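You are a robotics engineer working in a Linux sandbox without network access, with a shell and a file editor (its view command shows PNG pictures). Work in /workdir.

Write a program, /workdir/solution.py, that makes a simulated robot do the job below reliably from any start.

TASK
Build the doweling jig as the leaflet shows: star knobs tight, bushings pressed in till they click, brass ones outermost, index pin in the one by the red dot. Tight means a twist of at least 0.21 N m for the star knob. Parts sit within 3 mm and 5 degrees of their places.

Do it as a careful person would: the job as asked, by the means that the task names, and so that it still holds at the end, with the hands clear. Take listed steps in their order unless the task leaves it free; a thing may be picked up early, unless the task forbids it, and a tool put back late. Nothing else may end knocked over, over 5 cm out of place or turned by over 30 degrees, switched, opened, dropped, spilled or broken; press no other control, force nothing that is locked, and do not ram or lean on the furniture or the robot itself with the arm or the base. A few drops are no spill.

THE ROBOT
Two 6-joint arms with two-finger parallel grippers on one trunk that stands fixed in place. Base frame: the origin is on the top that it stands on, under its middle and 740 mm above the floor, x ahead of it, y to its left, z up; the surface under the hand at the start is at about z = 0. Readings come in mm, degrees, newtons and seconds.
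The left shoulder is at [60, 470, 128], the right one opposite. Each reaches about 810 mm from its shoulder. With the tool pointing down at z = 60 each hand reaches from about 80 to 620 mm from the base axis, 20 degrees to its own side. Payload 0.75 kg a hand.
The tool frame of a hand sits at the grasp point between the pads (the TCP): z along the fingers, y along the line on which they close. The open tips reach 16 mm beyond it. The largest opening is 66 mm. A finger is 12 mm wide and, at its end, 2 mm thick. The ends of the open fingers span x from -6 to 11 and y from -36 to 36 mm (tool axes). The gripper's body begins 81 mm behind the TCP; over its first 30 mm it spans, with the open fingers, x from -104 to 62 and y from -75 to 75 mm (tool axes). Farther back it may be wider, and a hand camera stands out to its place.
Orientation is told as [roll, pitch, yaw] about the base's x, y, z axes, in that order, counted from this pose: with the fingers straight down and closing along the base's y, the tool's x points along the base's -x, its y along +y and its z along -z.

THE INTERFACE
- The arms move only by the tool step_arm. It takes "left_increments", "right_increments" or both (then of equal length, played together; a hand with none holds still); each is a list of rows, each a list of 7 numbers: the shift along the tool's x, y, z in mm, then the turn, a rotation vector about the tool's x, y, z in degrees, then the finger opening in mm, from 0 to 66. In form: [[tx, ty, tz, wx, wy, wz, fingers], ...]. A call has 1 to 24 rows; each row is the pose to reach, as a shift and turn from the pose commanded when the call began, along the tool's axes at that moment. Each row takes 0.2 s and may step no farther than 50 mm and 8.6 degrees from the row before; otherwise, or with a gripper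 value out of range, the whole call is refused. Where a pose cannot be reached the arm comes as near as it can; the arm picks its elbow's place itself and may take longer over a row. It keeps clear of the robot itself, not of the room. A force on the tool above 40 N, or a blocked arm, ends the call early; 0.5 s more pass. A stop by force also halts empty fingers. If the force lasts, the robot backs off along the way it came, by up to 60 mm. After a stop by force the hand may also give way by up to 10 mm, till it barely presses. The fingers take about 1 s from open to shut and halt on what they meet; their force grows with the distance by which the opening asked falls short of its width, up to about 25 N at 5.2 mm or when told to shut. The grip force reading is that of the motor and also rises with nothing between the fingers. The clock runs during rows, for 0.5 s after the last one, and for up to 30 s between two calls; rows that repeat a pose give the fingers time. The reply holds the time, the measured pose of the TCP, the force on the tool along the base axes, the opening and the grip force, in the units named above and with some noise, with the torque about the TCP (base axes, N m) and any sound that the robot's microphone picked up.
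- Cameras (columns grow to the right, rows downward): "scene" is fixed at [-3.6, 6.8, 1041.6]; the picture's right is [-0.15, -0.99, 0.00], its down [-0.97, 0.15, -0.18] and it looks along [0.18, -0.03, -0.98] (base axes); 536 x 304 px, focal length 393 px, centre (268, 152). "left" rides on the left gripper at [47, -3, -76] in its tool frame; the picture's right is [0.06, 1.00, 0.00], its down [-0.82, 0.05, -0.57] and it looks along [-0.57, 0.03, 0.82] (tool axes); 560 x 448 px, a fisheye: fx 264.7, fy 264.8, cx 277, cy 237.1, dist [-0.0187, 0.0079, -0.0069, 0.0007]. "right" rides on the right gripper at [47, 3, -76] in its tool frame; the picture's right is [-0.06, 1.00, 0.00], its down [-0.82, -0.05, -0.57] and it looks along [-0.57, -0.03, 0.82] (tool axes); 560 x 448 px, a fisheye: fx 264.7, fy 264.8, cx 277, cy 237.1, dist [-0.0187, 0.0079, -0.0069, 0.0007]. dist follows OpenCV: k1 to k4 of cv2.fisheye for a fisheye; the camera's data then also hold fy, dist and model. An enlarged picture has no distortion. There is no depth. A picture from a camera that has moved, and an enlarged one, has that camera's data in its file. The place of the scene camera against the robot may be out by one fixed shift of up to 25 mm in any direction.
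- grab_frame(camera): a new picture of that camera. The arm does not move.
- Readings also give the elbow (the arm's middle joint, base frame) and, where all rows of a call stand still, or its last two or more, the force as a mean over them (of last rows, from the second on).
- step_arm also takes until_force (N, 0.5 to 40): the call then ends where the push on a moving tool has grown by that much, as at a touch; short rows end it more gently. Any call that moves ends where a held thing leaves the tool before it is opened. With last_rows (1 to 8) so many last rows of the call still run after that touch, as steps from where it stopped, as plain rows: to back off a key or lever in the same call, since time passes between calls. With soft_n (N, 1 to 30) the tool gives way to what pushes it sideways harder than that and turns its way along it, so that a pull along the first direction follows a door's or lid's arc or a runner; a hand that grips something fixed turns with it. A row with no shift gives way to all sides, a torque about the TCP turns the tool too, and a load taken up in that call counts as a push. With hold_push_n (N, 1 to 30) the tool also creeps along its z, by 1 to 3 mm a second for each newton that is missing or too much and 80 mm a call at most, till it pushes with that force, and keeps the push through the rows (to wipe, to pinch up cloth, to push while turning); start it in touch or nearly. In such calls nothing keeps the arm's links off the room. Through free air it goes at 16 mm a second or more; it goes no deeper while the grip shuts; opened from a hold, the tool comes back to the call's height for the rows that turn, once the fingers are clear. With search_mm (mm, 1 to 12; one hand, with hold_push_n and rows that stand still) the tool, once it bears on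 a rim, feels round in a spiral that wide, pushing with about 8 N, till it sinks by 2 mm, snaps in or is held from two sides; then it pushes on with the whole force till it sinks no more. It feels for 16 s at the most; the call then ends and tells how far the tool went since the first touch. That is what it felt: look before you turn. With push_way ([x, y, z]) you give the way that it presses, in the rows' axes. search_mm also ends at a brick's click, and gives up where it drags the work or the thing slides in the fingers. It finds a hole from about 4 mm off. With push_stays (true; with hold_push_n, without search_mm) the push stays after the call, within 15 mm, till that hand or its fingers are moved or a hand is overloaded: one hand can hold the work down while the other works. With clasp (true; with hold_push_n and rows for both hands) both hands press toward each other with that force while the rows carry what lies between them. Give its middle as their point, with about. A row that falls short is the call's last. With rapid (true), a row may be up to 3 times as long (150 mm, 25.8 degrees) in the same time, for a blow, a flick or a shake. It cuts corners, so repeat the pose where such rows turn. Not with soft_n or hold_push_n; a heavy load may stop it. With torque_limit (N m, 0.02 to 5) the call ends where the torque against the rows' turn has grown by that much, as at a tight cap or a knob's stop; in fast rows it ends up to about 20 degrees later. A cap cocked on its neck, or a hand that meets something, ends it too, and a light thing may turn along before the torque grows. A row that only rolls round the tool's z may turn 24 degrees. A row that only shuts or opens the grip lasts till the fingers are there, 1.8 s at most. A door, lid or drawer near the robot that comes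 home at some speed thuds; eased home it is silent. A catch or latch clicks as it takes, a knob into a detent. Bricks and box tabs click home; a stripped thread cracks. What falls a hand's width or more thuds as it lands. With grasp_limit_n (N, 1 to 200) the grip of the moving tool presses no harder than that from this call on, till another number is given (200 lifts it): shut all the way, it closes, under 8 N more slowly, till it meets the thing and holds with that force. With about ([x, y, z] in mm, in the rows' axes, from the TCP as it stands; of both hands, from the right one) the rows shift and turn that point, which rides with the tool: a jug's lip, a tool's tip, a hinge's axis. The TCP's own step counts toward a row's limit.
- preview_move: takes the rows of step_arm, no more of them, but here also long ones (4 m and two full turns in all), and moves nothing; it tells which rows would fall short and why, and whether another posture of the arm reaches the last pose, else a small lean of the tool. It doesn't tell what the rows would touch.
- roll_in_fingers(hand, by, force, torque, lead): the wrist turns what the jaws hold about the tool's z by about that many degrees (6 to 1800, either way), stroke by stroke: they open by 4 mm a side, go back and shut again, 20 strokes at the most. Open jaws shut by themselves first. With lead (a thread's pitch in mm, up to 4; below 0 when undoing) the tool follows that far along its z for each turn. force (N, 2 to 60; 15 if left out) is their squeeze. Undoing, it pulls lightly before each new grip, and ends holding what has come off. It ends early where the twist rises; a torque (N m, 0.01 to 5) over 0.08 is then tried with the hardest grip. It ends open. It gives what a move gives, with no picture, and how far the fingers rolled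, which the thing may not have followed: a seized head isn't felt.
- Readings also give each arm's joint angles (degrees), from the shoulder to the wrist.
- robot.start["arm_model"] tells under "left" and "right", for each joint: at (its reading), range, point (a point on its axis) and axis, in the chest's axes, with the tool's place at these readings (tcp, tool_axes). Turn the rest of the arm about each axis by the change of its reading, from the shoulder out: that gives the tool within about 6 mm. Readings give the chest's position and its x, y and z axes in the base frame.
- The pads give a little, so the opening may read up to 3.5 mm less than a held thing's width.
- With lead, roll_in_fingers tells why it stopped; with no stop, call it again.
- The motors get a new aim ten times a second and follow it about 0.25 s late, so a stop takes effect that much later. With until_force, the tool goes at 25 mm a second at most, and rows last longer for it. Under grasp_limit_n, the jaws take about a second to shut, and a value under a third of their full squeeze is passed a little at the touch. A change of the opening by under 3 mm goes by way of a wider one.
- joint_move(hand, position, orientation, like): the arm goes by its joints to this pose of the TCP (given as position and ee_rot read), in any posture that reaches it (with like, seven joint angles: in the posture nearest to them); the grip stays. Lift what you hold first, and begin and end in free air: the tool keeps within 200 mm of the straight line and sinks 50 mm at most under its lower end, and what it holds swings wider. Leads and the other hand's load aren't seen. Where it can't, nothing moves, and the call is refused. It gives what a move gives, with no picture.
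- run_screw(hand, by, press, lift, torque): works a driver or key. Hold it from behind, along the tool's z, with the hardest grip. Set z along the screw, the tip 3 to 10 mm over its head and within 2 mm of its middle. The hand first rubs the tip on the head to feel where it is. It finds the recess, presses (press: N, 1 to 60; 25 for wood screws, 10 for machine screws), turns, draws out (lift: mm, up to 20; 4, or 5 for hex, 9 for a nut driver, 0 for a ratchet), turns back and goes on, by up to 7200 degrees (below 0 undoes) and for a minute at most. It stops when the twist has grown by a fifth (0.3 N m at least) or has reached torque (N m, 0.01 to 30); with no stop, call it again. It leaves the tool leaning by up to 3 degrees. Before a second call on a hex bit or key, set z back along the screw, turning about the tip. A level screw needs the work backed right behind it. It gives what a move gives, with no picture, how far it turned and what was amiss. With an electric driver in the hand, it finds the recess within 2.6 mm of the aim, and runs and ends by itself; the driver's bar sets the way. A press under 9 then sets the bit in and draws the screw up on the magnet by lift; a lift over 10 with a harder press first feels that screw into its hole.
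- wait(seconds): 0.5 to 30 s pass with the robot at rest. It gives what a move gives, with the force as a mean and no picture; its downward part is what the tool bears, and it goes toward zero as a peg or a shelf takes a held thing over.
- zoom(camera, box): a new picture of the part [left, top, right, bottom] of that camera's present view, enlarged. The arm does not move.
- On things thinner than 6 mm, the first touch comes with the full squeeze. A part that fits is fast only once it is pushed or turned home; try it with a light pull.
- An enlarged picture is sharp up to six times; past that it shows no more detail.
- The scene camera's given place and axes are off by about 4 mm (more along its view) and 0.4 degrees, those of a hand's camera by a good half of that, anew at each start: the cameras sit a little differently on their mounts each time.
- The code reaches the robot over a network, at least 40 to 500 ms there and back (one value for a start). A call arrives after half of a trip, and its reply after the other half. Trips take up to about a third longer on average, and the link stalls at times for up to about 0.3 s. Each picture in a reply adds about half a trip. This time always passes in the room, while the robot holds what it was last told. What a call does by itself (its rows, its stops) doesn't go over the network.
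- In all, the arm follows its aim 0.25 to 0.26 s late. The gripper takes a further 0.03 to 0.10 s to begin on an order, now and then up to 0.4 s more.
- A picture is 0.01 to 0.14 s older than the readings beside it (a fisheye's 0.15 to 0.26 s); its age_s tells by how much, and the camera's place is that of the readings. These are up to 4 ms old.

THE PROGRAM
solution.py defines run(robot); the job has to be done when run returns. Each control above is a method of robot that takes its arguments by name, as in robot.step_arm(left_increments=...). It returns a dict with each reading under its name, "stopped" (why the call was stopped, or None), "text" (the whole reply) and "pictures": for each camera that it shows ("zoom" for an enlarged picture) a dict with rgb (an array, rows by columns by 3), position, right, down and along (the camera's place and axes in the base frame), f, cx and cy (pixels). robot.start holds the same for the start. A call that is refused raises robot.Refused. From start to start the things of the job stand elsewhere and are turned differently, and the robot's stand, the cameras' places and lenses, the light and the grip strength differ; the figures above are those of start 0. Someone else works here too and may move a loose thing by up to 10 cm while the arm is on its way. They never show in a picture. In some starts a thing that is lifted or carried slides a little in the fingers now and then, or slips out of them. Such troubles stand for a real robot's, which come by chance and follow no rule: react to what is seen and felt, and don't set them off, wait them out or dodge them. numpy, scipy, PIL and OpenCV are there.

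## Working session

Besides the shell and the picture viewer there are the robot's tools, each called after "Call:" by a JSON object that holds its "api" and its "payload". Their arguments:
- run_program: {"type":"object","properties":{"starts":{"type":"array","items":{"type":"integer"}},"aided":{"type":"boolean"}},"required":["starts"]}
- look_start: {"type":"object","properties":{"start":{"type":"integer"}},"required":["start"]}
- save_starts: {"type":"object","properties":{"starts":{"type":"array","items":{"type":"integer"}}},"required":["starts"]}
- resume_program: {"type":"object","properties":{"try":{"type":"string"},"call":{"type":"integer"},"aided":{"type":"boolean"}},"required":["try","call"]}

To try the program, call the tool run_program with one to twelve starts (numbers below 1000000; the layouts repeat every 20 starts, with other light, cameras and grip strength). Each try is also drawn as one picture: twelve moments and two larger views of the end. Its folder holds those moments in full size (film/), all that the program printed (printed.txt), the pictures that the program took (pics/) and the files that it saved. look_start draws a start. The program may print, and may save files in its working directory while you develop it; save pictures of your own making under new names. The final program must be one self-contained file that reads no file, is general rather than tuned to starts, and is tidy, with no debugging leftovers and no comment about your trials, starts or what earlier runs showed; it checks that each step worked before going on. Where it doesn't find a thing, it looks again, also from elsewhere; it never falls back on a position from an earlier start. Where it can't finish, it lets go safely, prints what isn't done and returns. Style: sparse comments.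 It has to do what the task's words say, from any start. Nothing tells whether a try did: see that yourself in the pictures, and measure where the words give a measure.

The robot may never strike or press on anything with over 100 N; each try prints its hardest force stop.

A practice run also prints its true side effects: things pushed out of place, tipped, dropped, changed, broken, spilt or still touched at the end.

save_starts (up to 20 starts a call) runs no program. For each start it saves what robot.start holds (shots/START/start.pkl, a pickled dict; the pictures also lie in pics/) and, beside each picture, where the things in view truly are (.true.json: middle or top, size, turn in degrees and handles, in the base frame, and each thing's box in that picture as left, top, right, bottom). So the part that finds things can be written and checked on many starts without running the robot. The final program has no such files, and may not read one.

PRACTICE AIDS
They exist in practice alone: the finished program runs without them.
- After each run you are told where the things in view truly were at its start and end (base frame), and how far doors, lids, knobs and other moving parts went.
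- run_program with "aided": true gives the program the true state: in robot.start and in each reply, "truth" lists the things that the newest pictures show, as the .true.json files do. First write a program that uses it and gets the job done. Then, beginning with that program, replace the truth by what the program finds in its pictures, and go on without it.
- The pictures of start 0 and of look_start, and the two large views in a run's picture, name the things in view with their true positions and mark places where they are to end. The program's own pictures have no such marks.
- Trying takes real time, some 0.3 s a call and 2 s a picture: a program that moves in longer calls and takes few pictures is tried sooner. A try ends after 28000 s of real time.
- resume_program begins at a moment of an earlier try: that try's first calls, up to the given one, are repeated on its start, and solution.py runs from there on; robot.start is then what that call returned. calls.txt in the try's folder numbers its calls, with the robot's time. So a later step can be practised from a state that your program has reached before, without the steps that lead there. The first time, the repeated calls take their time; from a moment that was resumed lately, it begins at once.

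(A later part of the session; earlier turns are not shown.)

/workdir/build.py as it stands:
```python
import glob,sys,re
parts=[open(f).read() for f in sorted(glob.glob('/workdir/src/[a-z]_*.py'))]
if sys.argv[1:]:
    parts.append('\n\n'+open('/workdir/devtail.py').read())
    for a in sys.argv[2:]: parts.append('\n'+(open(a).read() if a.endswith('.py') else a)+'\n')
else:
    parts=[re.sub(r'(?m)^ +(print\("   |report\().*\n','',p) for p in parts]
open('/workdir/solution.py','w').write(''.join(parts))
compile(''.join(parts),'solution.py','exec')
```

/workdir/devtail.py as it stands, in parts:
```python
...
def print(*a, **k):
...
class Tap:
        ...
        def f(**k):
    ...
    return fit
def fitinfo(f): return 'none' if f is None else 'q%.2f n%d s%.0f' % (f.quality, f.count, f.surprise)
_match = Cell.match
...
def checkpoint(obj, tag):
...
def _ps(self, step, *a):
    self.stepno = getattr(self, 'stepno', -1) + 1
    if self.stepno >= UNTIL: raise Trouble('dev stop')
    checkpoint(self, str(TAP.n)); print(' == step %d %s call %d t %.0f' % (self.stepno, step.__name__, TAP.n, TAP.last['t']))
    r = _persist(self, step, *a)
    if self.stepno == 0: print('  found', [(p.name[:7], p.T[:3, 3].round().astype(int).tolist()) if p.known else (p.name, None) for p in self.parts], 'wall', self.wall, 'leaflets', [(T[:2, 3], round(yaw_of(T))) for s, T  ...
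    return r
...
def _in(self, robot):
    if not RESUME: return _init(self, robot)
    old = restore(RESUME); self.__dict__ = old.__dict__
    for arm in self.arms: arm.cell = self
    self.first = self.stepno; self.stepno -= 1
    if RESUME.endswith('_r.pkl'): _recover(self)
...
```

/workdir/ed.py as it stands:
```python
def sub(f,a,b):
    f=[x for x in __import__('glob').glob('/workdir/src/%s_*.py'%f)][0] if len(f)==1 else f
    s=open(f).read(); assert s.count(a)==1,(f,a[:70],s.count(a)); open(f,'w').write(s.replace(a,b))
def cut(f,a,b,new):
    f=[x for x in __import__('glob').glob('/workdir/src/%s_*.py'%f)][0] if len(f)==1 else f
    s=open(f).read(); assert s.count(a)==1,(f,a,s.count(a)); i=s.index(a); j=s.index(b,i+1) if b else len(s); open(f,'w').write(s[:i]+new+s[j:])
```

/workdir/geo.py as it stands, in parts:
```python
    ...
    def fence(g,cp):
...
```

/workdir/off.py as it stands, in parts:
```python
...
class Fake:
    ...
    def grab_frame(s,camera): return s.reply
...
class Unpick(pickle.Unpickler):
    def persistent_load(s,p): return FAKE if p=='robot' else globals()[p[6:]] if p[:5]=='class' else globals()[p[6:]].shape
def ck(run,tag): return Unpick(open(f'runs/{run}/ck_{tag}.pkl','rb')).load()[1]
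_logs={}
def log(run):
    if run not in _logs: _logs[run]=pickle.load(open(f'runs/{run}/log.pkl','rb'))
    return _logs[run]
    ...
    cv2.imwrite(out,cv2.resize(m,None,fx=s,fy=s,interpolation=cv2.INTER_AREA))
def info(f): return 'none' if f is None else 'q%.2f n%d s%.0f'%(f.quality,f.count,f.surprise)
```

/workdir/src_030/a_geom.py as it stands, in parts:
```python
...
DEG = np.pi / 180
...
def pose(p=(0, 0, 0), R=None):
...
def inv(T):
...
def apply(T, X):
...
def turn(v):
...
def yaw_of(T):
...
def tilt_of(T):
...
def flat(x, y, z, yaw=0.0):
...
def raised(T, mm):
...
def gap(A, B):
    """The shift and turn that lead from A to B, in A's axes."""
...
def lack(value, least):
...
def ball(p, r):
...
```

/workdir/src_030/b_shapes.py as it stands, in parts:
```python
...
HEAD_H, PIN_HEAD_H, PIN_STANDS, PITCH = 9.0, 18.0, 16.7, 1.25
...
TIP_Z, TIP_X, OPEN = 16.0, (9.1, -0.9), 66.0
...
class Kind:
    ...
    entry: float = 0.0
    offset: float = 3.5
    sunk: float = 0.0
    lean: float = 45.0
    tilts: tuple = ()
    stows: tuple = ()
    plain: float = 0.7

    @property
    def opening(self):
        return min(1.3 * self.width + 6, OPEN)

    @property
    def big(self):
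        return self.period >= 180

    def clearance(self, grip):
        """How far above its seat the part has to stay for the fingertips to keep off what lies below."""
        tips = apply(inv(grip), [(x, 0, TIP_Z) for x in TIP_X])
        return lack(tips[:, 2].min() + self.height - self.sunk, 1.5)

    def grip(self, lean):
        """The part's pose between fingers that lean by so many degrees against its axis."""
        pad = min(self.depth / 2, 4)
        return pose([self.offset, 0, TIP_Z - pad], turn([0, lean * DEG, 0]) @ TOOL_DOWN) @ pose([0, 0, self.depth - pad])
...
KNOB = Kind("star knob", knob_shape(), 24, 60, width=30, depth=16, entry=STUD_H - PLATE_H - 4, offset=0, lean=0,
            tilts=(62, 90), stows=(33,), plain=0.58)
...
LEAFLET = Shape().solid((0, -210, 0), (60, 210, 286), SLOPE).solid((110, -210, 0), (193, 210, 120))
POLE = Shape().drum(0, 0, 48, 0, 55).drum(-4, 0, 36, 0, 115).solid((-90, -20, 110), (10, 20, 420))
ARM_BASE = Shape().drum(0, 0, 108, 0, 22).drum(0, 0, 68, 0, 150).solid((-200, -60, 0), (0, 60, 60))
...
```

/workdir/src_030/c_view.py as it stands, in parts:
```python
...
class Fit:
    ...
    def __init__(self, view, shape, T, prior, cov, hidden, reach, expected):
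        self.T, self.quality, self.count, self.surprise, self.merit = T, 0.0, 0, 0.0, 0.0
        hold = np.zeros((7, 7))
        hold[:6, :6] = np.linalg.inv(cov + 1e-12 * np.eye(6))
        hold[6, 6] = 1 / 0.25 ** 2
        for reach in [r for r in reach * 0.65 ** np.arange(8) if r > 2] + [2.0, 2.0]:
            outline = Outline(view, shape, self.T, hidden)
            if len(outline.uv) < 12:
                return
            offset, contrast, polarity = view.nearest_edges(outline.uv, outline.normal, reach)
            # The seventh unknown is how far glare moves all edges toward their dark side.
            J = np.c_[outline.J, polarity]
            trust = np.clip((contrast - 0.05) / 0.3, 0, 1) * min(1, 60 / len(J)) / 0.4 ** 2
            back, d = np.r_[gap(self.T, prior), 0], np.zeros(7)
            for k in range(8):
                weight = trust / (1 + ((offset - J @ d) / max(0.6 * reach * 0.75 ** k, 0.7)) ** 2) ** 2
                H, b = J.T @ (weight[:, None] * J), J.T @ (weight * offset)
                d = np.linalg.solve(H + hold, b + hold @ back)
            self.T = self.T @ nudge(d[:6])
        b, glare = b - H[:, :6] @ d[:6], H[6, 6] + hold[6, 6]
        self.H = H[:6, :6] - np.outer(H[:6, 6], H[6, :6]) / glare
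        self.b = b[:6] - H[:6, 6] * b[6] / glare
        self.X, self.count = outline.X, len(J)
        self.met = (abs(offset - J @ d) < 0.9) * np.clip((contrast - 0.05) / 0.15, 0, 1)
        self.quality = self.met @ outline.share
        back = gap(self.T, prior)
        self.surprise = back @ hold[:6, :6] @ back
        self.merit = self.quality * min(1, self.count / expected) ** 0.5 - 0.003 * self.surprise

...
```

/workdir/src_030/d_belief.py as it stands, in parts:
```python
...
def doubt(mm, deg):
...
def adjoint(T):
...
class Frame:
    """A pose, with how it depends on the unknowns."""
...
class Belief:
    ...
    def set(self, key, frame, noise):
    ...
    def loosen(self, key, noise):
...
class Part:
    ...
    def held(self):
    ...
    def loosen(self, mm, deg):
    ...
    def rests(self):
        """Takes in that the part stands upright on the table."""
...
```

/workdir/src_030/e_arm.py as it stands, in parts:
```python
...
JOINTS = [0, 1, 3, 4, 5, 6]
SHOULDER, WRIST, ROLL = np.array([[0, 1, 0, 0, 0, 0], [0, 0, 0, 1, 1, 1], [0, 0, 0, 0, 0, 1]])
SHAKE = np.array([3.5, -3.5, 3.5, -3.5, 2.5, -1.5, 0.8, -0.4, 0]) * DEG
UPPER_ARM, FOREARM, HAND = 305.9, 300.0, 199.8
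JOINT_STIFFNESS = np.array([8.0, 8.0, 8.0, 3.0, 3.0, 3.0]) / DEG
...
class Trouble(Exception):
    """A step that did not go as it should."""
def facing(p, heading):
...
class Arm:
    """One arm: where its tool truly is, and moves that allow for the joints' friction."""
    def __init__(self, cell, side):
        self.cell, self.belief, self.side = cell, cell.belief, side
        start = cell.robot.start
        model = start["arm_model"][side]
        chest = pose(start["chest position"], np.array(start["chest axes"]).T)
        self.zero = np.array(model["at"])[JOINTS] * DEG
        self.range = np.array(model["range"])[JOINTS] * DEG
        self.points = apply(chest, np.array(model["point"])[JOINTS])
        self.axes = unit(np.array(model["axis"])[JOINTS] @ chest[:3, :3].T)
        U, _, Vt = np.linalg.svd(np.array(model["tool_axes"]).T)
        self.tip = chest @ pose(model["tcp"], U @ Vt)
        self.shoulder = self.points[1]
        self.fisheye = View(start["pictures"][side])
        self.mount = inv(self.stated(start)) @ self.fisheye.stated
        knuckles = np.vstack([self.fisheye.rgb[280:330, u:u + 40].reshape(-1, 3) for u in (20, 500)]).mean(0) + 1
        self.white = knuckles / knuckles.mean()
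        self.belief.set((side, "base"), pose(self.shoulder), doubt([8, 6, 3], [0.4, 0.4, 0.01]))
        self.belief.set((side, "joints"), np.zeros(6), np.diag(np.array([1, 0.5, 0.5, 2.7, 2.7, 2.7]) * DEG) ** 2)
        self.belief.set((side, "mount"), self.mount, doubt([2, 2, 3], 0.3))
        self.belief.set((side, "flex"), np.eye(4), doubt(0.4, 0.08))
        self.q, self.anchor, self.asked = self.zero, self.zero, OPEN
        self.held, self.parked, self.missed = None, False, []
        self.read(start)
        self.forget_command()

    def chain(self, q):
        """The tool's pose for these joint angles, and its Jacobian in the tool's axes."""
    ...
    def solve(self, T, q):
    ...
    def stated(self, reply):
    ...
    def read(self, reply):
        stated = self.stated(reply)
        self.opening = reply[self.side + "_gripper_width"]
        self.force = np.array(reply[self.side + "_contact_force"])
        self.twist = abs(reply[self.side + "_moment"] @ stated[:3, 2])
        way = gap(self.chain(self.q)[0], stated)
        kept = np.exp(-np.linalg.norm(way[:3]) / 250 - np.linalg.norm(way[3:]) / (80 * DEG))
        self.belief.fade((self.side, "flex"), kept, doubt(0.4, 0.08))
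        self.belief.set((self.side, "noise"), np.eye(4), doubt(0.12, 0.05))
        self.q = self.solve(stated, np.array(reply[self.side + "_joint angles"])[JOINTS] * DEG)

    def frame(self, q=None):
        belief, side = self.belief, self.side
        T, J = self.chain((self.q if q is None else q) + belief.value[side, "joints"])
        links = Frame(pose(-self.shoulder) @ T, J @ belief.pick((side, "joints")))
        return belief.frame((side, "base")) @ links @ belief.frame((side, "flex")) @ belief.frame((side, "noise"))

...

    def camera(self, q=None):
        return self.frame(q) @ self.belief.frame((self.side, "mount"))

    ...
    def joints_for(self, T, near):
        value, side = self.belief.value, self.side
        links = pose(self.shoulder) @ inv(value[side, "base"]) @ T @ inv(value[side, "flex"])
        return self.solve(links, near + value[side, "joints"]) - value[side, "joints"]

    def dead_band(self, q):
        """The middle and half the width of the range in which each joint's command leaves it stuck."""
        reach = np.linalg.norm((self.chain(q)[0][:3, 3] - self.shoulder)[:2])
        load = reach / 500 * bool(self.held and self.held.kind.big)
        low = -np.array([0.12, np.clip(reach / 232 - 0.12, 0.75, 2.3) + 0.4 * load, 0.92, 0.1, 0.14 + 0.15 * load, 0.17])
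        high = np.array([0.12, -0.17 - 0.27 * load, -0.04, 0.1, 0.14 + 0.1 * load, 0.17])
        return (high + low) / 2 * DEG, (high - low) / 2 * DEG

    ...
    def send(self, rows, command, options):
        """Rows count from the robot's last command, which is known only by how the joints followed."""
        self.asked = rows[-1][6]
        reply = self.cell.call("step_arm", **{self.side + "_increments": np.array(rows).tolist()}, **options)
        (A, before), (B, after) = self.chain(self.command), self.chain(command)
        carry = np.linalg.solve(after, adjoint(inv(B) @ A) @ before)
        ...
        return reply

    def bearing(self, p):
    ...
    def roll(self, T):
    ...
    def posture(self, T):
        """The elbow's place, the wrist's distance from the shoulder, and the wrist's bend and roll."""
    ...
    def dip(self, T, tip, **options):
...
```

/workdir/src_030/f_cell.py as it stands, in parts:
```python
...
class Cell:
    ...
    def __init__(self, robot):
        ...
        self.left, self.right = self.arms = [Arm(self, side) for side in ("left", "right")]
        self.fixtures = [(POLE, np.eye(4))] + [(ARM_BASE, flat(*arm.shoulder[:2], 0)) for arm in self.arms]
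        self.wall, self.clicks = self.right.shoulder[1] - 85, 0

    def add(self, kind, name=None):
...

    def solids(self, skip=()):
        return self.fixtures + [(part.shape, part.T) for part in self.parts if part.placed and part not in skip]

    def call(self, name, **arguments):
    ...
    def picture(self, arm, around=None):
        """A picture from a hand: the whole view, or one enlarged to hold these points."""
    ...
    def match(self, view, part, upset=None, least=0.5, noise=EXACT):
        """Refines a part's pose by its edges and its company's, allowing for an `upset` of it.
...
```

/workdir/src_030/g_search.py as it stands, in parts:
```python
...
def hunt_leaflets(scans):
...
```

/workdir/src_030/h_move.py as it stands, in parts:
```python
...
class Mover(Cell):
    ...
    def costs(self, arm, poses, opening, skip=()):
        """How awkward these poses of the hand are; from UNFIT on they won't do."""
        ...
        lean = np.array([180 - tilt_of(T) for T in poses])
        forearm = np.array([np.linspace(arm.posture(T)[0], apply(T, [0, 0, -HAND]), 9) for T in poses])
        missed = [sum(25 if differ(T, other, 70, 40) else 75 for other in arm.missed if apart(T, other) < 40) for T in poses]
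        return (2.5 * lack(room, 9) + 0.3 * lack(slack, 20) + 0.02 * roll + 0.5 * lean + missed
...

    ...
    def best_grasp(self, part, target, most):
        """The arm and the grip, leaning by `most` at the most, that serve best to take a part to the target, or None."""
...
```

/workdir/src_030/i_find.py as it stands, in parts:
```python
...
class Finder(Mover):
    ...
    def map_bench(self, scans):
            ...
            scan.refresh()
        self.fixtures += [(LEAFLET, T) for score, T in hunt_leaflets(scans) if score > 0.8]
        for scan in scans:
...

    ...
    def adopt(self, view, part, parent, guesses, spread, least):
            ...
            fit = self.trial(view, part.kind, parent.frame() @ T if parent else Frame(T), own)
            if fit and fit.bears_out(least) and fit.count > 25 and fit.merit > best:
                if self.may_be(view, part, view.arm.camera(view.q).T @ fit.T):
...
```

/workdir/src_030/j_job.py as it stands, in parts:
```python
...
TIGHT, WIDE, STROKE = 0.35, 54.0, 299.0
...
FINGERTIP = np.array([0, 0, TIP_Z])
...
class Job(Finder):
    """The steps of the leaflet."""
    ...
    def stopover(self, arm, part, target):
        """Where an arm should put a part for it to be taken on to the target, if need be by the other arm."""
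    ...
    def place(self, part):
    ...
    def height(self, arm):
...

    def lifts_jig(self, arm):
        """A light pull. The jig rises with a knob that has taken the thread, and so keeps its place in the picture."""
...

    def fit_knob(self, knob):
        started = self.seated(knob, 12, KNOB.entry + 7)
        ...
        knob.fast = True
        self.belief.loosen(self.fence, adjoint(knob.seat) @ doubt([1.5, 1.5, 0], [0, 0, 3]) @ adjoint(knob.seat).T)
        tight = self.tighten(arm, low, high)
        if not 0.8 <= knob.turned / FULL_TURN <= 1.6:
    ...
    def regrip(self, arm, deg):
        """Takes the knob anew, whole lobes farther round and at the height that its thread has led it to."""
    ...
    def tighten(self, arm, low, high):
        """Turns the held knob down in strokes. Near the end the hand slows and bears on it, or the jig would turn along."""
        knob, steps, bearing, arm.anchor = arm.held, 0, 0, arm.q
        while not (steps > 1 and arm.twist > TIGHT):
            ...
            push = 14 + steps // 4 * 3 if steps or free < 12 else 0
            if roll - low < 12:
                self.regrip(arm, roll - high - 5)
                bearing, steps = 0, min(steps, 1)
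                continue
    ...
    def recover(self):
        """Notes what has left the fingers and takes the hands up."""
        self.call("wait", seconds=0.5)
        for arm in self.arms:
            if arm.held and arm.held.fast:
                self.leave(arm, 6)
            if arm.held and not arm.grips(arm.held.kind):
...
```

View /workdir/view/a.png

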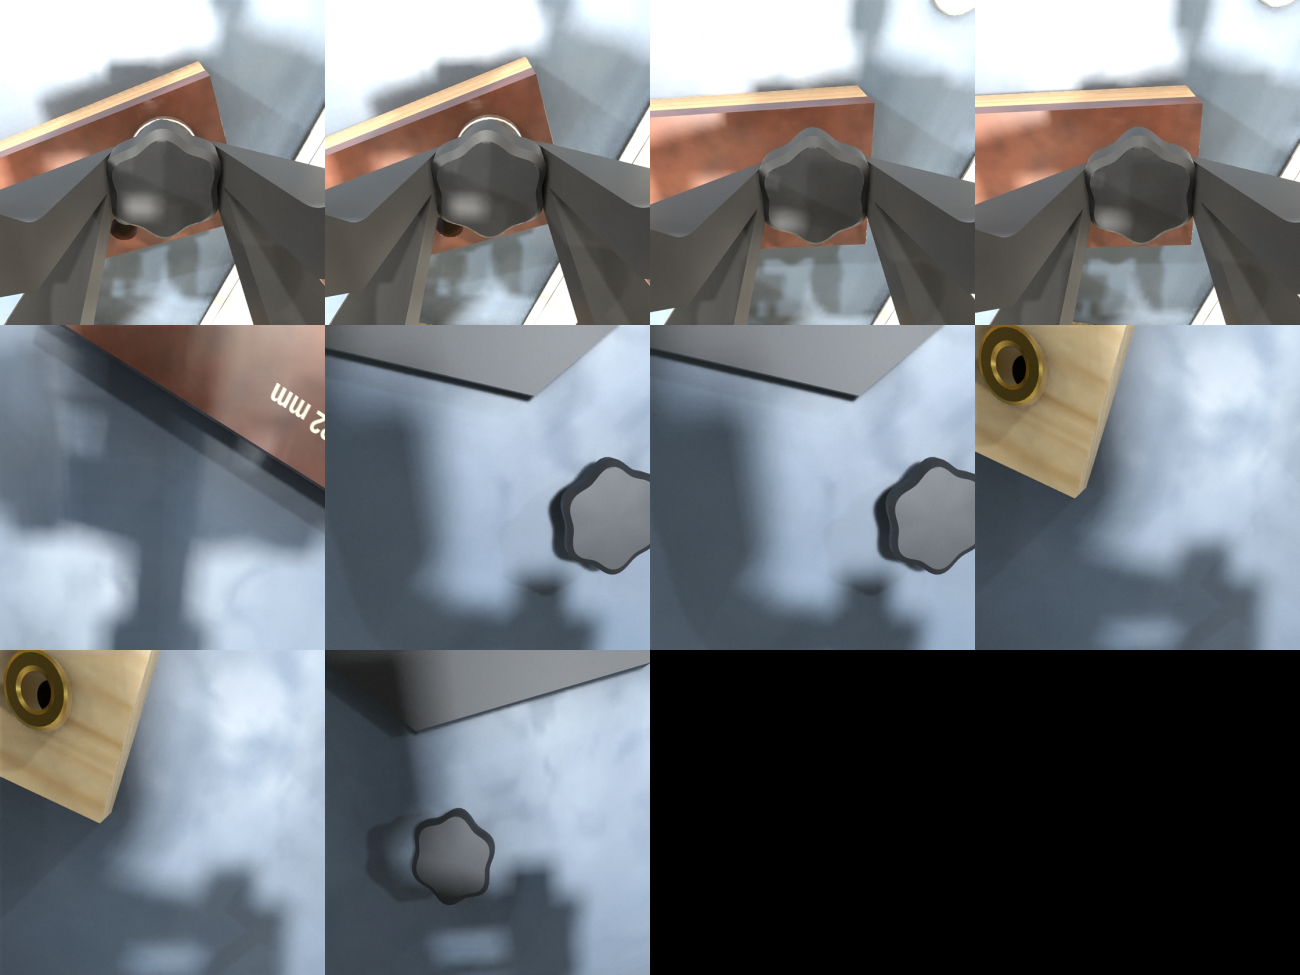

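```bash
cd /workdir; cat > e10.py <<'EOF'
from ed import *
# A: readings near a stretched elbow
sub('e','''        self.q = self.solve(stated, np.array(reply[self.side + "_joint angles"])[JOINTS] * DEG)
''','''        angles = np.array(reply[self.side + "_joint angles"])[JOINTS] * DEG
        T, J = self.chain(angles)
        self.q = angles + J.T @ np.linalg.solve(J @ J.T + doubt(0.03, 0.005) / DEG ** 2, gap(T, stated))
''')
sub('e','''        links = pose(self.shoulder) @ inv(value[side, "base"]) @ T @ inv(value[side, "flex"])
        return self.solve(links, near + value[side, "joints"]) - value[side, "joints"]
''','''        links = pose(self.points[1]) @ inv(value[side, "base"]) @ T @ inv(value[side, "flex"])
        bent = near + ELBOW * lack(near @ ELBOW, 20 * DEG)
        return self.solve(links, bent + value[side, "joints"]) - value[side, "joints"]
''')
sub('e','''SHOULDER, WRIST, ROLL = np.array([[0, 1, 0, 0, 0, 0], [0, 0, 0, 1, 1, 1], [0, 0, 0, 0, 0, 1]])
''','''SHOULDER, ELBOW, ROLL = np.eye(6)[[1, 2, 5]]
WRIST = np.array([0, 0, 0, 1, 1, 1])
''')
# B: the robot's own parts stand where the arms are believed to
sub('e','''        self.shoulder = self.points[1]
''','')
sub('e','''self.belief.set((side, "base"), pose(self.shoulder),''','''self.belief.set((side, "base"), pose(self.points[1]),''')
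sub('e','''links = Frame(pose(-self.shoulder) @ T,''','''links = Frame(pose(-self.points[1]) @ T,''')
sub('e','''[:3, 3] - self.shoulder)[:2])
        load =''','''[:3, 3] - self.points[1])[:2])
        load =''')
sub('e','''    def camera(self, q=None):''','''    @property
    def shoulder(self):
        return self.belief.value[self.side, "base"][:3, 3]

    def camera(self, q=None):''')
sub('f','''        self.fixtures = [(POLE, np.eye(4))] + [(ARM_BASE, flat(*arm.shoulder[:2], 0)) for arm in self.arms]
        self.wall, self.clicks = self.right.shoulder[1] - 85, 0
''','''        self.leaflets, self.wall, self.clicks = [], self.right.shoulder[1] - 85, 0
''')
sub('f','''    def solids(self, skip=()):
        return self.fixtures + [(part.shape, part.T) for part in self.parts if part.placed and part not in skip]
''','''    @property
    def pole(self):
        return pose(np.mean([arm.shoulder - arm.points[1] for arm in self.arms], 0))

    def solids(self, skip=()):
        return ([(POLE, self.pole)] + [(ARM_BASE, flat(*arm.shoulder[:2], 0)) for arm in self.arms]
                + [(LEAFLET, T) for T in self.leaflets]
                + [(part.shape, part.T) for part in self.parts if part.placed and part not in skip])
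''')
sub('i','''self.fixtures += [(LEAFLET, T) for score, T in hunt_leaflets(scans) if score > 0.8]''','''self.leaflets = [T for score, T in hunt_leaflets(scans) if score > 0.8]''')
sub('h','''        forearm = np.array([np.linspace(arm.posture(T)[0], apply(T, [0, 0, -HAND]), 9) for T in poses])
''','''        forearm = apply(inv(self.pole), [np.linspace(arm.posture(T)[0], apply(T, [0, 0, -HAND]), 9) for T in poses])
''')
sub('devtail.py','for s, T in self.fixtures[3:]]','for T in self.leaflets]')
# fits along one straight line
sub('c','''        self.quality = self.met @ outline.share
''','''        self.quality = self.met @ outline.share
        self.breadth = np.linalg.eigvalsh(outline.normal.T * self.met @ outline.normal)[0]
''')
sub('c','''        self.T, self.quality, self.count, self.surprise, self.merit = T, 0.0, 0, 0.0, 0.0
''','''        self.T, self.count = T, 0
        self.quality = self.breadth = self.surprise = self.merit = 0.0
''')
sub('i','''fit.count > 25 and fit.merit > best:''','''fit.count > 25 and fit.breadth > 4 and fit.merit > best:''')
sub('devtail.py',"""'q%.2f n%d s%.0f' % (f.quality, f.count, f.surprise)""","""'q%.2f n%d s%.0f b%.0f' % (f.quality, f.count, f.surprise, f.breadth)""")
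sub('off.py',"""'q%.2f n%d s%.0f'%(f.quality,f.count,f.surprise)""","""'q%.2f n%d s%.0f b%.1f'%(f.quality,f.count,f.surprise,f.breadth)""")
sub('off.py',"""def ck(run,tag): return Unpick(open(f'runs/{run}/ck_{tag}.pkl','rb')).load()[1]""","""def ck(run,tag):
    job=Unpick(open(f'runs/{run}/ck_{tag}.pkl','rb')).load()[1]
    if not hasattr(job,'leaflets'): job.leaflets=[T for s,T in job.fixtures[3:]]
    return job""")
sub('devtail.py',"""    for arm in self.arms: arm.cell = self
""","""    for arm in self.arms: arm.cell = self; arm.__dict__.setdefault('squeeze', 200); arm.__dict__.setdefault('limit', 200)
    if not hasattr(self, 'leaflets'): self.leaflets = [T for s, T in self.fixtures[3:]]
""")
EOF
python e10.py; cat > t1.py <<'EOF'
from off import *
job=ck('030_start186','210'); L=log('030_start186')
d=[]
for n,k,e in L[1:]:
    if 'left_position' not in e: continue
    for arm in job.arms:
        arm.read(e); st=arm.stated(e); g=gap(arm.chain(arm.q)[0],st)
        d.append((np.linalg.norm(g[:3]),np.linalg.norm(g[3:])/DEG,abs(arm.q/DEG-np.array(e[arm.side+'_joint angles'])[JOINTS]).max()))
print(np.percentile(d,[50,90,99,100],axis=0).round(3).tolist())
job=ck('030_start186','210')
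k=job.knobs[0]; arm=job.right
for kk in job.knobs:
    poses=[kk.T@flat(0,0,0,deg)@inv(KNOB.grip(l)) for l in (0,10,-10,20,-20,30,-30) for deg in range(0,360,60)]
    print(job.costs(arm,poses,KNOB.opening,[kk]).reshape(7,6).min(1).round())
print(job.best_grasp(k,job.place(k),0) is None); spot=job.stopover(job.right,k,job.place(k)); print(spot[:3,3], job.best_grasp(k,spot,45) is None)
# breadth of true and false fits
for run,tag,ns in (('030_start186','210',(215,221)),('030_start186','0',(30,35,40))):
    pass
EOF
python t1.py; grep -n "fixtures" src/*.py
```

```text
[[0.0, 0.0, 0.085], [0.001, 0.0, 0.14], [0.002, 0.0, 0.232], [0.003, 0.0, 0.364]]
[142. 175.  17. 161.  21. 119.  26.]
[ 1.  6.  5. 11. 10. 17. 17.]
True
[ 200. -220.   24.] False
```

```bash
cd /workdir; cat > e11.py <<'EOF'
from ed import *
sub('e','doubt(0.03, 0.005) / DEG ** 2','doubt(0.15, 0.01) / DEG ** 2')
sub('e','''        self.q, self.anchor, self.asked = self.zero, self.zero, OPEN
''','''        self.q, self.anchor, self.asked, self.squeeze = self.zero, self.zero, OPEN, FIRM
''')
sub('e','''        reply = self.cell.call("step_arm", **{self.side + "_increments": np.array(rows).tolist()}, **options)
''','''        rows = {self.side + "_increments": np.array(rows).tolist()}
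        reply = self.cell.call("step_arm", **rows, **options, grasp_limit_n=self.squeeze)
''')
sub('e','''UPPER_ARM, FOREARM, HAND =''','''LIGHT, FIRM = 5, 200
UPPER_ARM, FOREARM, HAND =''')
cut('j','''    def lifts_jig(self, arm):''','''    def fit_knob(self, knob):''','''    def unsettle(self, knob, mm, deg):
        """Allows for the jig having moved about a knob's stud."""
        self.belief.loosen(self.fence, adjoint(knob.seat) @ doubt(mm, deg) @ adjoint(knob.seat).T)

    def lifts_jig(self, arm):
        """A light pull. The jig rises with a knob that has taken the thread."""
        low = arm.T
        for mm in (7, 10, 13):
            if arm.T[2, 3] < low[2, 3] + 5:
                arm.dip(raised(low, mm), FINGERTIP, touching=True)
        self.unsettle(arm.held, [1.5, 1.5, 4], [2.5, 1, 4])
        stayed = self.match(self.picture(arm), self.jig) and self.height(arm) > KNOB.entry + 2
        print("   pull %.1f height %.1f" % (arm.T[2, 3] - low[2, 3], self.height(arm)))
        self.unsettle(arm.held, [1, 1, 20], [10, 10, 2])
        self.fence.rests()
        return not stayed

    def start_knob(self, arm, low, high):
        """Sets the held knob on its stud and gives it a first turn. Let go before it is fast, it would topple."""
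        knob, p = arm.held, self.place(arm.held)[:3, 3]
        self.enter(arm, yaw_of(inv(self.place(knob)) @ facing(p, arm.bearing(p) + high - 4) @ knob.local))
        knob.turned, arm.squeeze = min(arm.roll(arm.T) - low, STROKE), LIGHT
        arm.spin(knob.turned, 22, lead=knob.turned / 360 * PITCH)
        down = raised(arm.T, -0.5)
        if not self.lifts_jig(arm):
            arm.spin(-knob.turned - 4, 22)
            raise Trouble("the star knob did not take the thread")
        arm.dip(down, FINGERTIP, touching=True)

''')
sub('j','''        self.belief.loosen(self.fence, adjoint(knob.seat) @ doubt([1.5, 1.5, 0], [0, 0, 3]) @ adjoint(knob.seat).T)
''','''        self.unsettle(knob, [1.5, 1.5, 0], [0, 0, 3])
''')
sub('j','''        """Turns the held knob down in strokes. Near the end the hand slows and bears on it, or the jig would turn along."""
''','''        """Turns the held knob down in strokes. Lest the jig rock or turn along, the grip is light at first,
        and near the end the hand slows and bears down."""
''')
sub('j','''            if roll - low < 12:
                self.regrip(arm, roll - high - 5)
''','''            arm.squeeze = FIRM if push else LIGHT
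            if roll - low < 12:
                self.regrip(arm, roll - high - 5)
''')
sub('j','''        self.call("wait", seconds=0.5)
        for arm in self.arms:
''','''        self.call("wait", seconds=0.5)
        for arm in self.arms:
            arm.squeeze = FIRM
''')
EOF
python e11.py; cat > x_yaw.py <<'EOF'
def truth_line(tag, arm):
    r = TAP.grab_frame(camera='scene')
    p = next((t for t in r.get('truth', []) if 'plate' in t['name'] and 'rest' not in t['name']), None)
    ks = [t for t in r.get('truth', []) if 'knob' in t['name'] and np.linalg.norm(np.subtract(t['centre'][:2], arm.T[:2, 3])) < 40]
    print('   TRUE', tag, p and (p['centre'], p['yaw'], p['tilt']), [(k['centre'], k['yaw'], k['tilt']) for k in ks], 'hand z %.1f w %.1f' % (arm.T[2, 3], arm.opening))
_spin, _lifts, _enter, _tighten = Arm.spin, Job.lifts_jig, Job.enter, Job.tighten
def spin(self, deg, *a, **k):
    r = _spin(self, deg, *a, **k)
    if deg > 10 or (deg < 0 and 'then' not in k): truth_line('spin %.0f' % deg, self)
    return r
def lifts(self, arm):
    checkpoint(self, '%d_p' % TAP.n)
    r = _lifts(self, arm); self.picture(arm, ball(arm.held.T[:3, 3], 55)); truth_line('pulled %s' % r, arm); return r
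def enter(self, arm, deg=None):
    global LIGHT
    _enter(self, arm, deg)
    if arm.held.kind is KNOB:
        LIGHT = 6 if arm.held is self.knobs[0] else 3
        truth_line('entered, tool tilt %.1f grip tilt %.1f' % (180 - tilt_of(arm.T), 180 - tilt_of(arm.held.local)), arm)
def tighten(self, arm, low, high):
    r = _tighten(self, arm, low, high); truth_line('tightened', arm); return r
Arm.spin, Job.lifts_jig, Job.enter, Job.tighten = spin, lifts, enter, tighten
EOF
python build.py dev UNTIL=7 x_yaw.py
```

```text
(no output)
```

Call:
{"api": "run_program", "payload": {"starts": [180,186,187,188,183,167,163,185], "aided": true}}

```text
start 180: the program ran to its end; ended at 590 s after 276 calls; force stops 0; side effects: none; picture: runs/032_start180/film.png
truly, at the start (base frame, mm): beech jig fence middle [263.0, 62.0, 26.0], turned -167.0 degrees; drilled jig plate middle [339.0, 330.0, 14.0], turned 75.0 degrees; index pin middle [330.0, -181.0, 24.0], turned 144.0 degrees; thick washer middle [190.0, 255.0, 24.0], turned -90.0 degrees; thick washer middle [190.0, 205.0, 24.0], turned -90.0 degrees; brass drill bushing middle [239.0, -205.0, 35.0], turned -89.0 degrees; steel drill bushing middle [187.0, -205.0, 35.0], turned -89.0 degrees; steel drill bushing middle [189.0, -355.0, 35.0], turned -89.0 degrees; steel drill bushing middle [240.0, -255.0, 35.0], turned -89.0 degrees; steel drill bushing middle [189.0, -305.0, 35.0], turned -89.0 degrees; brass drill bushing middle [188.0, -255.0, 35.0], turned -89.0 degrees; star knob middle [91.0, -52.0, 12.0], turned 47.0 degrees; star knob middle [7.0, -277.0, 12.0], turned -88.0 degrees; leaflet middle [540.0, 86.0, 133.0], turned -98.0 degrees; bushing block middle [214.0, -280.0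, 18.0], turned -89.0 degrees
truly, at the end (base frame, mm): beech jig fence middle [246.0, -60.0, 26.0], turned 17.0 degrees; drilled jig plate middle [249.0, -71.0, 36.0], turned 17.0 degrees; index pin middle [330.0, -181.0, 24.0], turned 144.0 degrees; thick washer middle [143.0, -92.0, 44.0], turned 129.0 degrees; thick washer middle [349.0, -28.0, 44.0], turned -7.0 degrees; brass drill bushing middle [239.0, -205.0, 35.0], turned -89.0 degrees; steel drill bushing middle [187.0, -205.0, 35.0], turned -89.0 degrees; steel drill bushing middle [189.0, -355.0, 35.0], turned -89.0 degrees; steel drill bushing middle [240.0, -255.0, 35.0], turned -89.0 degrees; steel drill bushing middle [189.0, -305.0, 35.0], turned -89.0 degrees; brass drill bushing middle [188.0, -255.0, 35.0], turned -89.0 degrees; star knob middle [143.0, -92.0, 58.0], turned -116.0 degrees; star knob middle [349.0, -29.0, 58.0], turned 145.0 degrees; bushing block middle [214.0, -280.0, 18.0], turned -89.0 degrees; small primed panel middle [270.0, 700.0, 78.0], turned -90.0 degrees; leaflet middle [540.0, 86.0, 133.0], turned -98.0 degrees
#99 Trying again: the left arm fell short of [352. -18.  91.].
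#274 Stopped: dev stop. Not done: steel bushing, steel bushing, steel bushing, steel bushing, brass bushing, brass bushing, index pin.
#276 sim 590 s real 717 s cpu 31 s

start 186: the program ran to its end; ended at 767 s after 328 calls; force stops 0; side effects: none; picture: runs/032_start186/film.png
truly, at the start (base frame, mm): beech jig fence middle [344.0, -104.0, 26.0], turned -81.0 degrees; drilled jig plate middle [206.0, 289.0, 12.0], turned -18.0 degrees; index pin middle [347.0, -276.0, 24.0], turned 69.0 degrees; thick washer middle [190.0, 155.0, 24.0], turned -90.0 degrees; thick washer middle [190.0, 105.0, 24.0], turned -90.0 degrees; brass drill bushing middle [287.0, -337.0, 35.0], turned -87.0 degrees; steel drill bushing middle [235.0, -339.0, 35.0], turned -87.0 degrees; steel drill bushing middle [243.0, -489.0, 35.0], turned -87.0 degrees; steel drill bushing middle [290.0, -387.0, 35.0], turned -87.0 degrees; steel drill bushing middle [240.0, -439.0, 35.0], turned -87.0 degrees; brass drill bushing middle [238.0, -389.0, 35.0], turned -87.0 degrees; star knob middle [48.0, -179.0, 12.0], turned 96.0 degrees; star knob middle [101.0, -347.0, 12.0], turned 28.0 degrees; small primed panel middle [340.0, 600.0, 78.0], turned -90.0 degrees; small primed panel middle [270.0, 600.0, 78.0], turned -90.0 degrees; bushing block middle [265.0, -413.0, 18.0], turned -87.0 degrees
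truly, at the end (base frame, mm): beech jig fence middle [213.0, -32.0, 26.0], turned -161.0 degrees; drilled jig plate middle [216.0, -43.0, 36.0], turned 20.0 degrees; index pin middle [347.0, -276.0, 24.0], turned 69.0 degrees; thick washer middle [111.0, -68.0, 44.0], turned -107.0 degrees; thick washer middle [314.0, 4.0, 44.0], turned -79.0 degrees; brass drill bushing middle [287.0, -337.0, 35.0], turned -87.0 degrees; steel drill bushing middle [235.0, -339.0, 35.0], turned -87.0 degrees; steel drill bushing middle [243.0, -489.0, 35.0], turned -87.0 degrees; steel drill bushing middle [290.0, -387.0, 35.0], turned -87.0 degrees; steel drill bushing middle [240.0, -439.0, 35.0], turned -87.0 degrees; brass drill bushing middle [238.0, -389.0, 35.0], turned -87.0 degrees; star knob middle [315.0, 4.0, 58.0], turned -84.0 degrees; star knob middle [111.0, -68.0, 58.0], turned 155.0 degrees; bushing block middle [265.0, -413.0, 18.0], turned -87.0 degrees; small primed panel middle [270.0, 600.0, 78.0], turned -90.0 degrees; small primed panel middle [340.0, 600.0, 78.0], turned -90.0 degrees
#94 Trying again: the plate is not where it was.
#327 Stopped: dev stop. Not done: steel bushing, steel bushing, steel bushing, steel bushing, brass bushing, brass bushing, index pin.
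#328 sim 767 s real 827 s cpu 43 s

start 187: the program ran to its end; ended at 657 s after 307 calls; force stops 0; side effects: none; picture: runs/032_start187/film.png
truly, at the start (base frame, mm): beech jig fence middle [132.0, -13.0, 26.0], turned -84.0 degrees; drilled jig plate middle [416.0, 400.0, 6.0], turned 70.0 degrees; index pin middle [415.0, -256.0, 24.0], turned -116.0 degrees; thick washer middle [190.0, 305.0, 24.0], turned -90.0 degrees; thick washer middle [190.0, 255.0, 24.0], turned -90.0 degrees; brass drill bushing middle [296.0, -185.0, 35.0], turned -90.0 degrees; steel drill bushing middle [244.0, -185.0, 35.0], turned -90.0 degrees; steel drill bushing middle [244.0, -335.0, 35.0], turned -90.0 degrees; steel drill bushing middle [296.0, -235.0, 35.0], turned -90.0 degrees; steel drill bushing middle [244.0, -285.0, 35.0], turned -90.0 degrees; brass drill bushing middle [244.0, -235.0, 35.0], turned -90.0 degrees; star knob middle [150.0, -199.0, 12.0], turned -127.0 degrees; star knob middle [5.0, -241.0, 12.0], turned 137.0 degrees; bushing block middle [270.0, -260.0, 18.0], turned -90.0 degrees; small primed panel middle [340.0, 750.0, 78.0], turned -90.0 degrees; small primed panel middle [270.0, 750.0, 78.0], turned -90.0 degrees
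truly, at the end (base frame, mm): beech jig fence middle [198.0, -43.0, 26.0], turned -150.0 degrees; drilled jig plate middle [203.0, -53.0, 36.0], turned 30.0 degrees; index pin middle [415.0, -256.0, 24.0], turned -116.0 degrees; thick washer middle [104.0, -97.0, 44.0], turned 6.0 degrees; thick washer middle [292.0, 10.0, 44.0], turned -82.0 degrees; brass drill bushing middle [296.0, -185.0, 35.0], turned -90.0 degrees; steel drill bushing middle [244.0, -185.0, 35.0], turned -90.0 degrees; steel drill bushing middle [244.0, -335.0, 35.0], turned -90.0 degrees; steel drill bushing middle [296.0, -235.0, 35.0], turned -90.0 degrees; steel drill bushing middle [244.0, -285.0, 35.0], turned -90.0 degrees; brass drill bushing middle [244.0, -235.0, 35.0], turned -90.0 degrees; star knob middle [104.0, -97.0, 58.0], turned -43.0 degrees; star knob middle [291.0, 10.0, 58.0], turned -26.0 degrees; bushing block middle [270.0, -260.0, 18.0], turned -90.0 degrees; small primed panel middle [340.0, 750.0, 78.0], turned -90.0 degrees; small primed panel middle [270.0, 750.0, 78.0], turned -90.0 degrees
#50 Trying again: the fence sits badly in the fingers.
#52 Trying again: the right arm stopped in row 2 (right hand): the held thing left the tool; the commanded pose is now the measured one.
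#306 Stopped: dev stop. Not done: steel bushing, steel bushing, steel bushing, steel bushing, brass bushing, brass bushing, index pin.
#307 sim 657 s real 788 s cpu 29 s

start 188: the program ran to its end; ended at 538 s after 283 calls; force stops 0; side effects: none; picture: runs/032_start188/film.png
truly, at the start (base frame, mm): beech jig fence middle [351.0, -80.0, 26.0], turned 81.0 degrees; drilled jig plate middle [164.0, 208.0, 11.0], turned 163.0 degrees; index pin middle [381.0, -414.0, 29.0], turned -84.0 degrees; thick washer middle [240.0, 105.0, 24.0], turned -90.0 degrees; thick washer middle [240.0, 55.0, 24.0], turned -90.0 degrees; brass drill bushing middle [371.0, -315.0, 35.0], turned -84.0 degrees; steel drill bushing middle [319.0, -320.0, 35.0], turned -84.0 degrees; steel drill bushing middle [335.0, -469.0, 35.0], turned -84.0 degrees; steel drill bushing middle [376.0, -365.0, 35.0], turned -84.0 degrees; steel drill bushing middle [330.0, -420.0, 35.0], turned -84.0 degrees; brass drill bushing middle [324.0, -370.0, 35.0], turned -84.0 degrees; star knob middle [225.0, -254.0, 12.0], turned -7.0 degrees; star knob middle [204.0, -509.0, 12.0], turned -55.0 degrees; small primed panel middle [389.0, 550.0, 78.0], turned -90.0 degrees; small primed panel middle [320.0, 550.0, 78.0], turned -90.0 degrees; bushing block middle [353.0, -392.0, 18.0], turned -84.0 degrees
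truly, at the end (base frame, mm): beech jig fence middle [220.0, -45.0, 26.0], turned 20.0 degrees; drilled jig plate middle [224.0, -54.0, 36.0], turned 20.0 degrees; index pin middle [381.0, -414.0, 29.0], turned -84.0 degrees; thick washer middle [118.0, -81.0, 44.0], turned -19.0 degrees; thick washer middle [321.0, -7.0, 44.0], turned -93.0 degrees; brass drill bushing middle [371.0, -315.0, 35.0], turned -84.0 degrees; steel drill bushing middle [319.0, -320.0, 35.0], turned -84.0 degrees; steel drill bushing middle [335.0, -469.0, 35.0], turned -84.0 degrees; steel drill bushing middle [376.0, -365.0, 35.0], turned -84.0 degrees; steel drill bushing middle [330.0, -420.0, 35.0], turned -84.0 degrees; brass drill bushing middle [324.0, -370.0, 35.0], turned -84.0 degrees; star knob middle [321.0, -8.0, 58.0], turned -150.0 degrees; star knob middle [118.0, -81.0, 58.0], turned 152.0 degrees; small primed panel middle [320.0, 550.0, 78.0], turned -90.0 degrees; bushing block middle [353.0, -392.0, 18.0], turned -84.0 degrees; small primed panel middle [389.0, 550.0, 78.0], turned -90.0 degrees
#282 Stopped: dev stop. Not done: steel bushing, steel bushing, steel bushing, steel bushing, brass bushing, brass bushing, index pin.
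#283 sim 538 s real 672 s cpu 29 s

start 183: the program ran to its end; ended at 548 s after 265 calls; force stops 0; side effects: none; picture: runs/032_start183/film.png
truly, at the start (base frame, mm): beech jig fence middle [365.0, -60.0, 26.0], turned -118.0 degrees; drilled jig plate middle [215.0, 305.0, 13.0], turned 168.0 degrees; index pin middle [408.0, -250.0, 24.0], turned -15.0 degrees; thick washer middle [240.0, 205.0, 24.0], turned -90.0 degrees; thick washer middle [240.0, 155.0, 24.0], turned -90.0 degrees; brass drill bushing middle [304.0, -297.0, 35.0], turned -83.0 degrees; steel drill bushing middle [253.0, -303.0, 35.0], turned -83.0 degrees; steel drill bushing middle [272.0, -452.0, 35.0], turned -83.0 degrees; steel drill bushing middle [311.0, -346.0, 35.0], turned -83.0 degrees; steel drill bushing middle [265.0, -402.0, 35.0], turned -83.0 degrees; brass drill bushing middle [259.0, -353.0, 35.0], turned -83.0 degrees; star knob middle [197.0, -183.0, 12.0], turned -149.0 degrees; star knob middle [113.0, -275.0, 12.0], turned 84.0 degrees; bushing block middle [288.0, -374.0, 18.0], turned -83.0 degrees; small primed panel middle [390.0, 650.0, 78.0], turned -90.0 degrees; small primed panel middle [320.0, 650.0, 78.0], turned -90.0 degrees
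truly, at the end (base frame, mm): beech jig fence middle [248.0, -48.0, 26.0], turned -163.0 degrees; drilled jig plate middle [251.0, -58.0, 36.0], turned 17.0 degrees; index pin middle [408.0, -250.0, 24.0], turned -15.0 degrees; thick washer middle [144.0, -78.0, 44.0], turned 175.0 degrees; thick washer middle [352.0, -17.0, 44.0], turned -156.0 degrees; brass drill bushing middle [304.0, -297.0, 35.0], turned -83.0 degrees; steel drill bushing middle [253.0, -303.0, 35.0], turned -83.0 degrees; steel drill bushing middle [272.0, -452.0, 35.0], turned -83.0 degrees; steel drill bushing middle [311.0, -346.0, 35.0], turned -83.0 degrees; steel drill bushing middle [265.0, -402.0, 35.0], turned -83.0 degrees; brass drill bushing middle [259.0, -353.0, 35.0], turned -83.0 degrees; star knob middle [145.0, -79.0, 58.0], turned 106.0 degrees; star knob middle [352.0, -17.0, 58.0], turned -37.0 degrees; bushing block middle [288.0, -374.0, 18.0], turned -83.0 degrees; small primed panel middle [320.0, 650.0, 78.0], turned -90.0 degrees; leaflet middle [584.0, -129.0, 133.0], turned -83.0 degrees
#264 Stopped: dev stop. Not done: steel bushing, steel bushing, steel bushing, steel bushing, brass bushing, brass bushing, index pin.
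#265 sim 548 s real 697 s cpu 29 s

start 167: the program ran to its end; ended at 717 s after 367 calls; force stops 0; side effects: none; picture: runs/032_start167/film.png
truly, at the start (base frame, mm): beech jig fence middle [132.0, -13.0, 26.0], turned -84.0 degrees; drilled jig plate middle [416.0, 400.0, 6.0], turned 70.0 degrees; index pin middle [415.0, -256.0, 24.0], turned -116.0 degrees; thick washer middle [190.0, 305.0, 24.0], turned -90.0 degrees; thick washer middle [190.0, 255.0, 24.0], turned -90.0 degrees; brass drill bushing middle [296.0, -185.0, 35.0], turned -90.0 degrees; steel drill bushing middle [244.0, -185.0, 35.0], turned -90.0 degrees; steel drill bushing middle [244.0, -335.0, 35.0], turned -90.0 degrees; steel drill bushing middle [296.0, -235.0, 35.0], turned -90.0 degrees; steel drill bushing middle [244.0, -285.0, 35.0], turned -90.0 degrees; brass drill bushing middle [244.0, -235.0, 35.0], turned -90.0 degrees; star knob middle [150.0, -199.0, 12.0], turned -127.0 degrees; star knob middle [5.0, -241.0, 12.0], turned 137.0 degrees; small primed panel middle [340.0, 750.0, 78.0], turned -90.0 degrees; bushing block middle [270.0, -260.0, 18.0], turned -90.0 degrees; small primed panel middle [270.0, 750.0, 78.0], turned -90.0 degrees
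truly, at the end (base frame, mm): beech jig fence middle [204.0, -46.0, 26.0], turned -151.0 degrees; drilled jig plate middle [209.0, -55.0, 36.0], turned 28.0 degrees; index pin middle [415.0, -256.0, 24.0], turned -116.0 degrees; thick washer middle [109.0, -98.0, 44.0], turned -14.0 degrees; thick washer middle [298.0, 6.0, 44.0], turned -84.0 degrees; brass drill bushing middle [296.0, -185.0, 35.0], turned -90.0 degrees; steel drill bushing middle [244.0, -185.0, 35.0], turned -90.0 degrees; steel drill bushing middle [244.0, -335.0, 35.0], turned -90.0 degrees; steel drill bushing middle [296.0, -235.0, 35.0], turned -90.0 degrees; steel drill bushing middle [244.0, -285.0, 35.0], turned -90.0 degrees; brass drill bushing middle [244.0, -235.0, 35.0], turned -90.0 degrees; star knob middle [299.0, 5.0, 58.0], turned 91.0 degrees; star knob middle [109.0, -98.0, 58.0], turned -158.0 degrees; bushing block middle [270.0, -260.0, 18.0], turned -90.0 degrees; small primed panel middle [340.0, 750.0, 78.0], turned -90.0 degrees; small primed panel middle [270.0, 750.0, 78.0], turned -90.0 degrees
#56 Trying again: the right arm stopped in row 8 (right hand): the held thing left the tool; the commanded pose is now the measured one.
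#70 Trying again: the right arm stopped in row 8 (right hand): the held thing left the tool; the commanded pose is now the measured one.
#106 Trying again: the plate has slid in the fingers.
#366 Stopped: dev stop. Not done: steel bushing, steel bushing, steel bushing, steel bushing, brass bushing, brass bushing, index pin.
#367 sim 717 s real 820 s cpu 37 s

start 163: the program ran to its end; ended at 584 s after 292 calls; force stops 0; side effects: none; picture: runs/032_start163/film.png
truly, at the start (base frame, mm): beech jig fence middle [365.0, -60.0, 26.0], turned -118.0 degrees; drilled jig plate middle [215.0, 305.0, 13.0], turned 168.0 degrees; index pin middle [408.0, -250.0, 24.0], turned -15.0 degrees; thick washer middle [240.0, 205.0, 24.0], turned -90.0 degrees; thick washer middle [240.0, 155.0, 24.0], turned -90.0 degrees; brass drill bushing middle [304.0, -297.0, 35.0], turned -83.0 degrees; steel drill bushing middle [253.0, -303.0, 35.0], turned -83.0 degrees; steel drill bushing middle [272.0, -452.0, 35.0], turned -83.0 degrees; steel drill bushing middle [311.0, -346.0, 35.0], turned -83.0 degrees; steel drill bushing middle [265.0, -402.0, 35.0], turned -83.0 degrees; brass drill bushing middle [259.0, -353.0, 35.0], turned -83.0 degrees; star knob middle [197.0, -183.0, 12.0], turned -149.0 degrees; star knob middle [113.0, -275.0, 12.0], turned 84.0 degrees; small primed panel middle [390.0, 650.0, 78.0], turned -90.0 degrees; bushing block middle [288.0, -374.0, 18.0], turned -83.0 degrees; small primed panel middle [320.0, 650.0, 78.0], turned -90.0 degrees
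truly, at the end (base frame, mm): beech jig fence middle [249.0, -52.0, 26.0], turned -161.0 degrees; drilled jig plate middle [252.0, -63.0, 36.0], turned 19.0 degrees; index pin middle [408.0, -250.0, 24.0], turned -15.0 degrees; thick washer middle [146.0, -88.0, 44.0], turned -2.0 degrees; thick washer middle [351.0, -17.0, 44.0], turned -77.0 degrees; brass drill bushing middle [304.0, -297.0, 35.0], turned -83.0 degrees; steel drill bushing middle [253.0, -303.0, 35.0], turned -83.0 degrees; steel drill bushing middle [272.0, -452.0, 35.0], turned -83.0 degrees; steel drill bushing middle [311.0, -346.0, 35.0], turned -83.0 degrees; steel drill bushing middle [265.0, -402.0, 35.0], turned -83.0 degrees; brass drill bushing middle [259.0, -353.0, 35.0], turned -83.0 degrees; star knob middle [351.0, -17.0, 58.0], turned 89.0 degrees; star knob middle [146.0, -87.0, 58.0], turned -18.0 degrees; bushing block middle [288.0, -374.0, 18.0], turned -83.0 degrees; leaflet middle [584.0, -129.0, 133.0], turned -83.0 degrees; grooved door stile middle [241.0, 775.0, 23.0], turned -90.0 degrees
#291 Stopped: dev stop. Not done: steel bushing, steel bushing, steel bushing, steel bushing, brass bushing, brass bushing, index pin.
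#292 sim 584 s real 716 s cpu 36 s

start 185: the program ran to its end; ended at 620 s after 313 calls; force stops 0; side effects: none; picture: runs/032_start185/film.png
truly, at the start (base frame, mm): beech jig fence middle [231.0, 58.0, 26.0], turned -125.0 degrees; drilled jig plate middle [231.0, 376.0, 16.0], turned 75.0 degrees; index pin middle [321.0, -202.0, 24.0], turned -150.0 degrees; thick washer middle [140.0, 305.0, 24.0], turned -90.0 degrees; thick washer middle [140.0, 255.0, 24.0], turned -90.0 degrees; brass drill bushing middle [243.0, -171.0, 35.0], turned -93.0 degrees; steel drill bushing middle [191.0, -169.0, 35.0], turned -93.0 degrees; steel drill bushing middle [183.0, -319.0, 35.0], turned -93.0 degrees; steel drill bushing middle [240.0, -221.0, 35.0], turned -93.0 degrees; steel drill bushing middle [186.0, -269.0, 35.0], turned -93.0 degrees; brass drill bushing middle [188.0, -219.0, 35.0], turned -93.0 degrees; star knob middle [104.0, -121.0, 12.0], turned 19.0 degrees; star knob middle [3.0, -192.0, 12.0], turned 54.0 degrees; leaflet middle [457.0, 87.0, 133.0], turned -95.0 degrees; bushing block middle [213.0, -245.0, 18.0], turned -93.0 degrees
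truly, at the end (base frame, mm): beech jig fence middle [199.0, 11.0, 26.0], turned -31.0 degrees; drilled jig plate middle [194.0, 1.0, 36.0], turned -31.0 degrees; index pin middle [321.0, -202.0, 24.0], turned -150.0 degrees; thick washer middle [107.0, 67.0, 44.0], turned -114.0 degrees; thick washer middle [291.0, -45.0, 44.0], turned -174.0 degrees; brass drill bushing middle [243.0, -171.0, 35.0], turned -93.0 degrees; steel drill bushing middle [191.0, -169.0, 35.0], turned -93.0 degrees; steel drill bushing middle [183.0, -319.0, 35.0], turned -93.0 degrees; steel drill bushing middle [240.0, -221.0, 35.0], turned -93.0 degrees; steel drill bushing middle [186.0, -269.0, 35.0], turned -93.0 degrees; brass drill bushing middle [188.0, -219.0, 35.0], turned -93.0 degrees; star knob middle [291.0, -45.0, 58.0], turned -149.0 degrees; star knob middle [106.0, 67.0, 58.0], turned 146.0 degrees; bushing block middle [213.0, -245.0, 18.0], turned -93.0 degrees; small primed panel middle [290.0, 750.0, 78.0], turned -90.0 degrees; small primed panel middle [220.0, 750.0, 78.0], turned -90.0 degrees
#312 Stopped: dev stop. Not done: steel bushing, steel bushing, steel bushing, steel bushing, brass bushing, brass bushing, index pin.
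#313 sim 620 s real 789 s cpu 29 s
```

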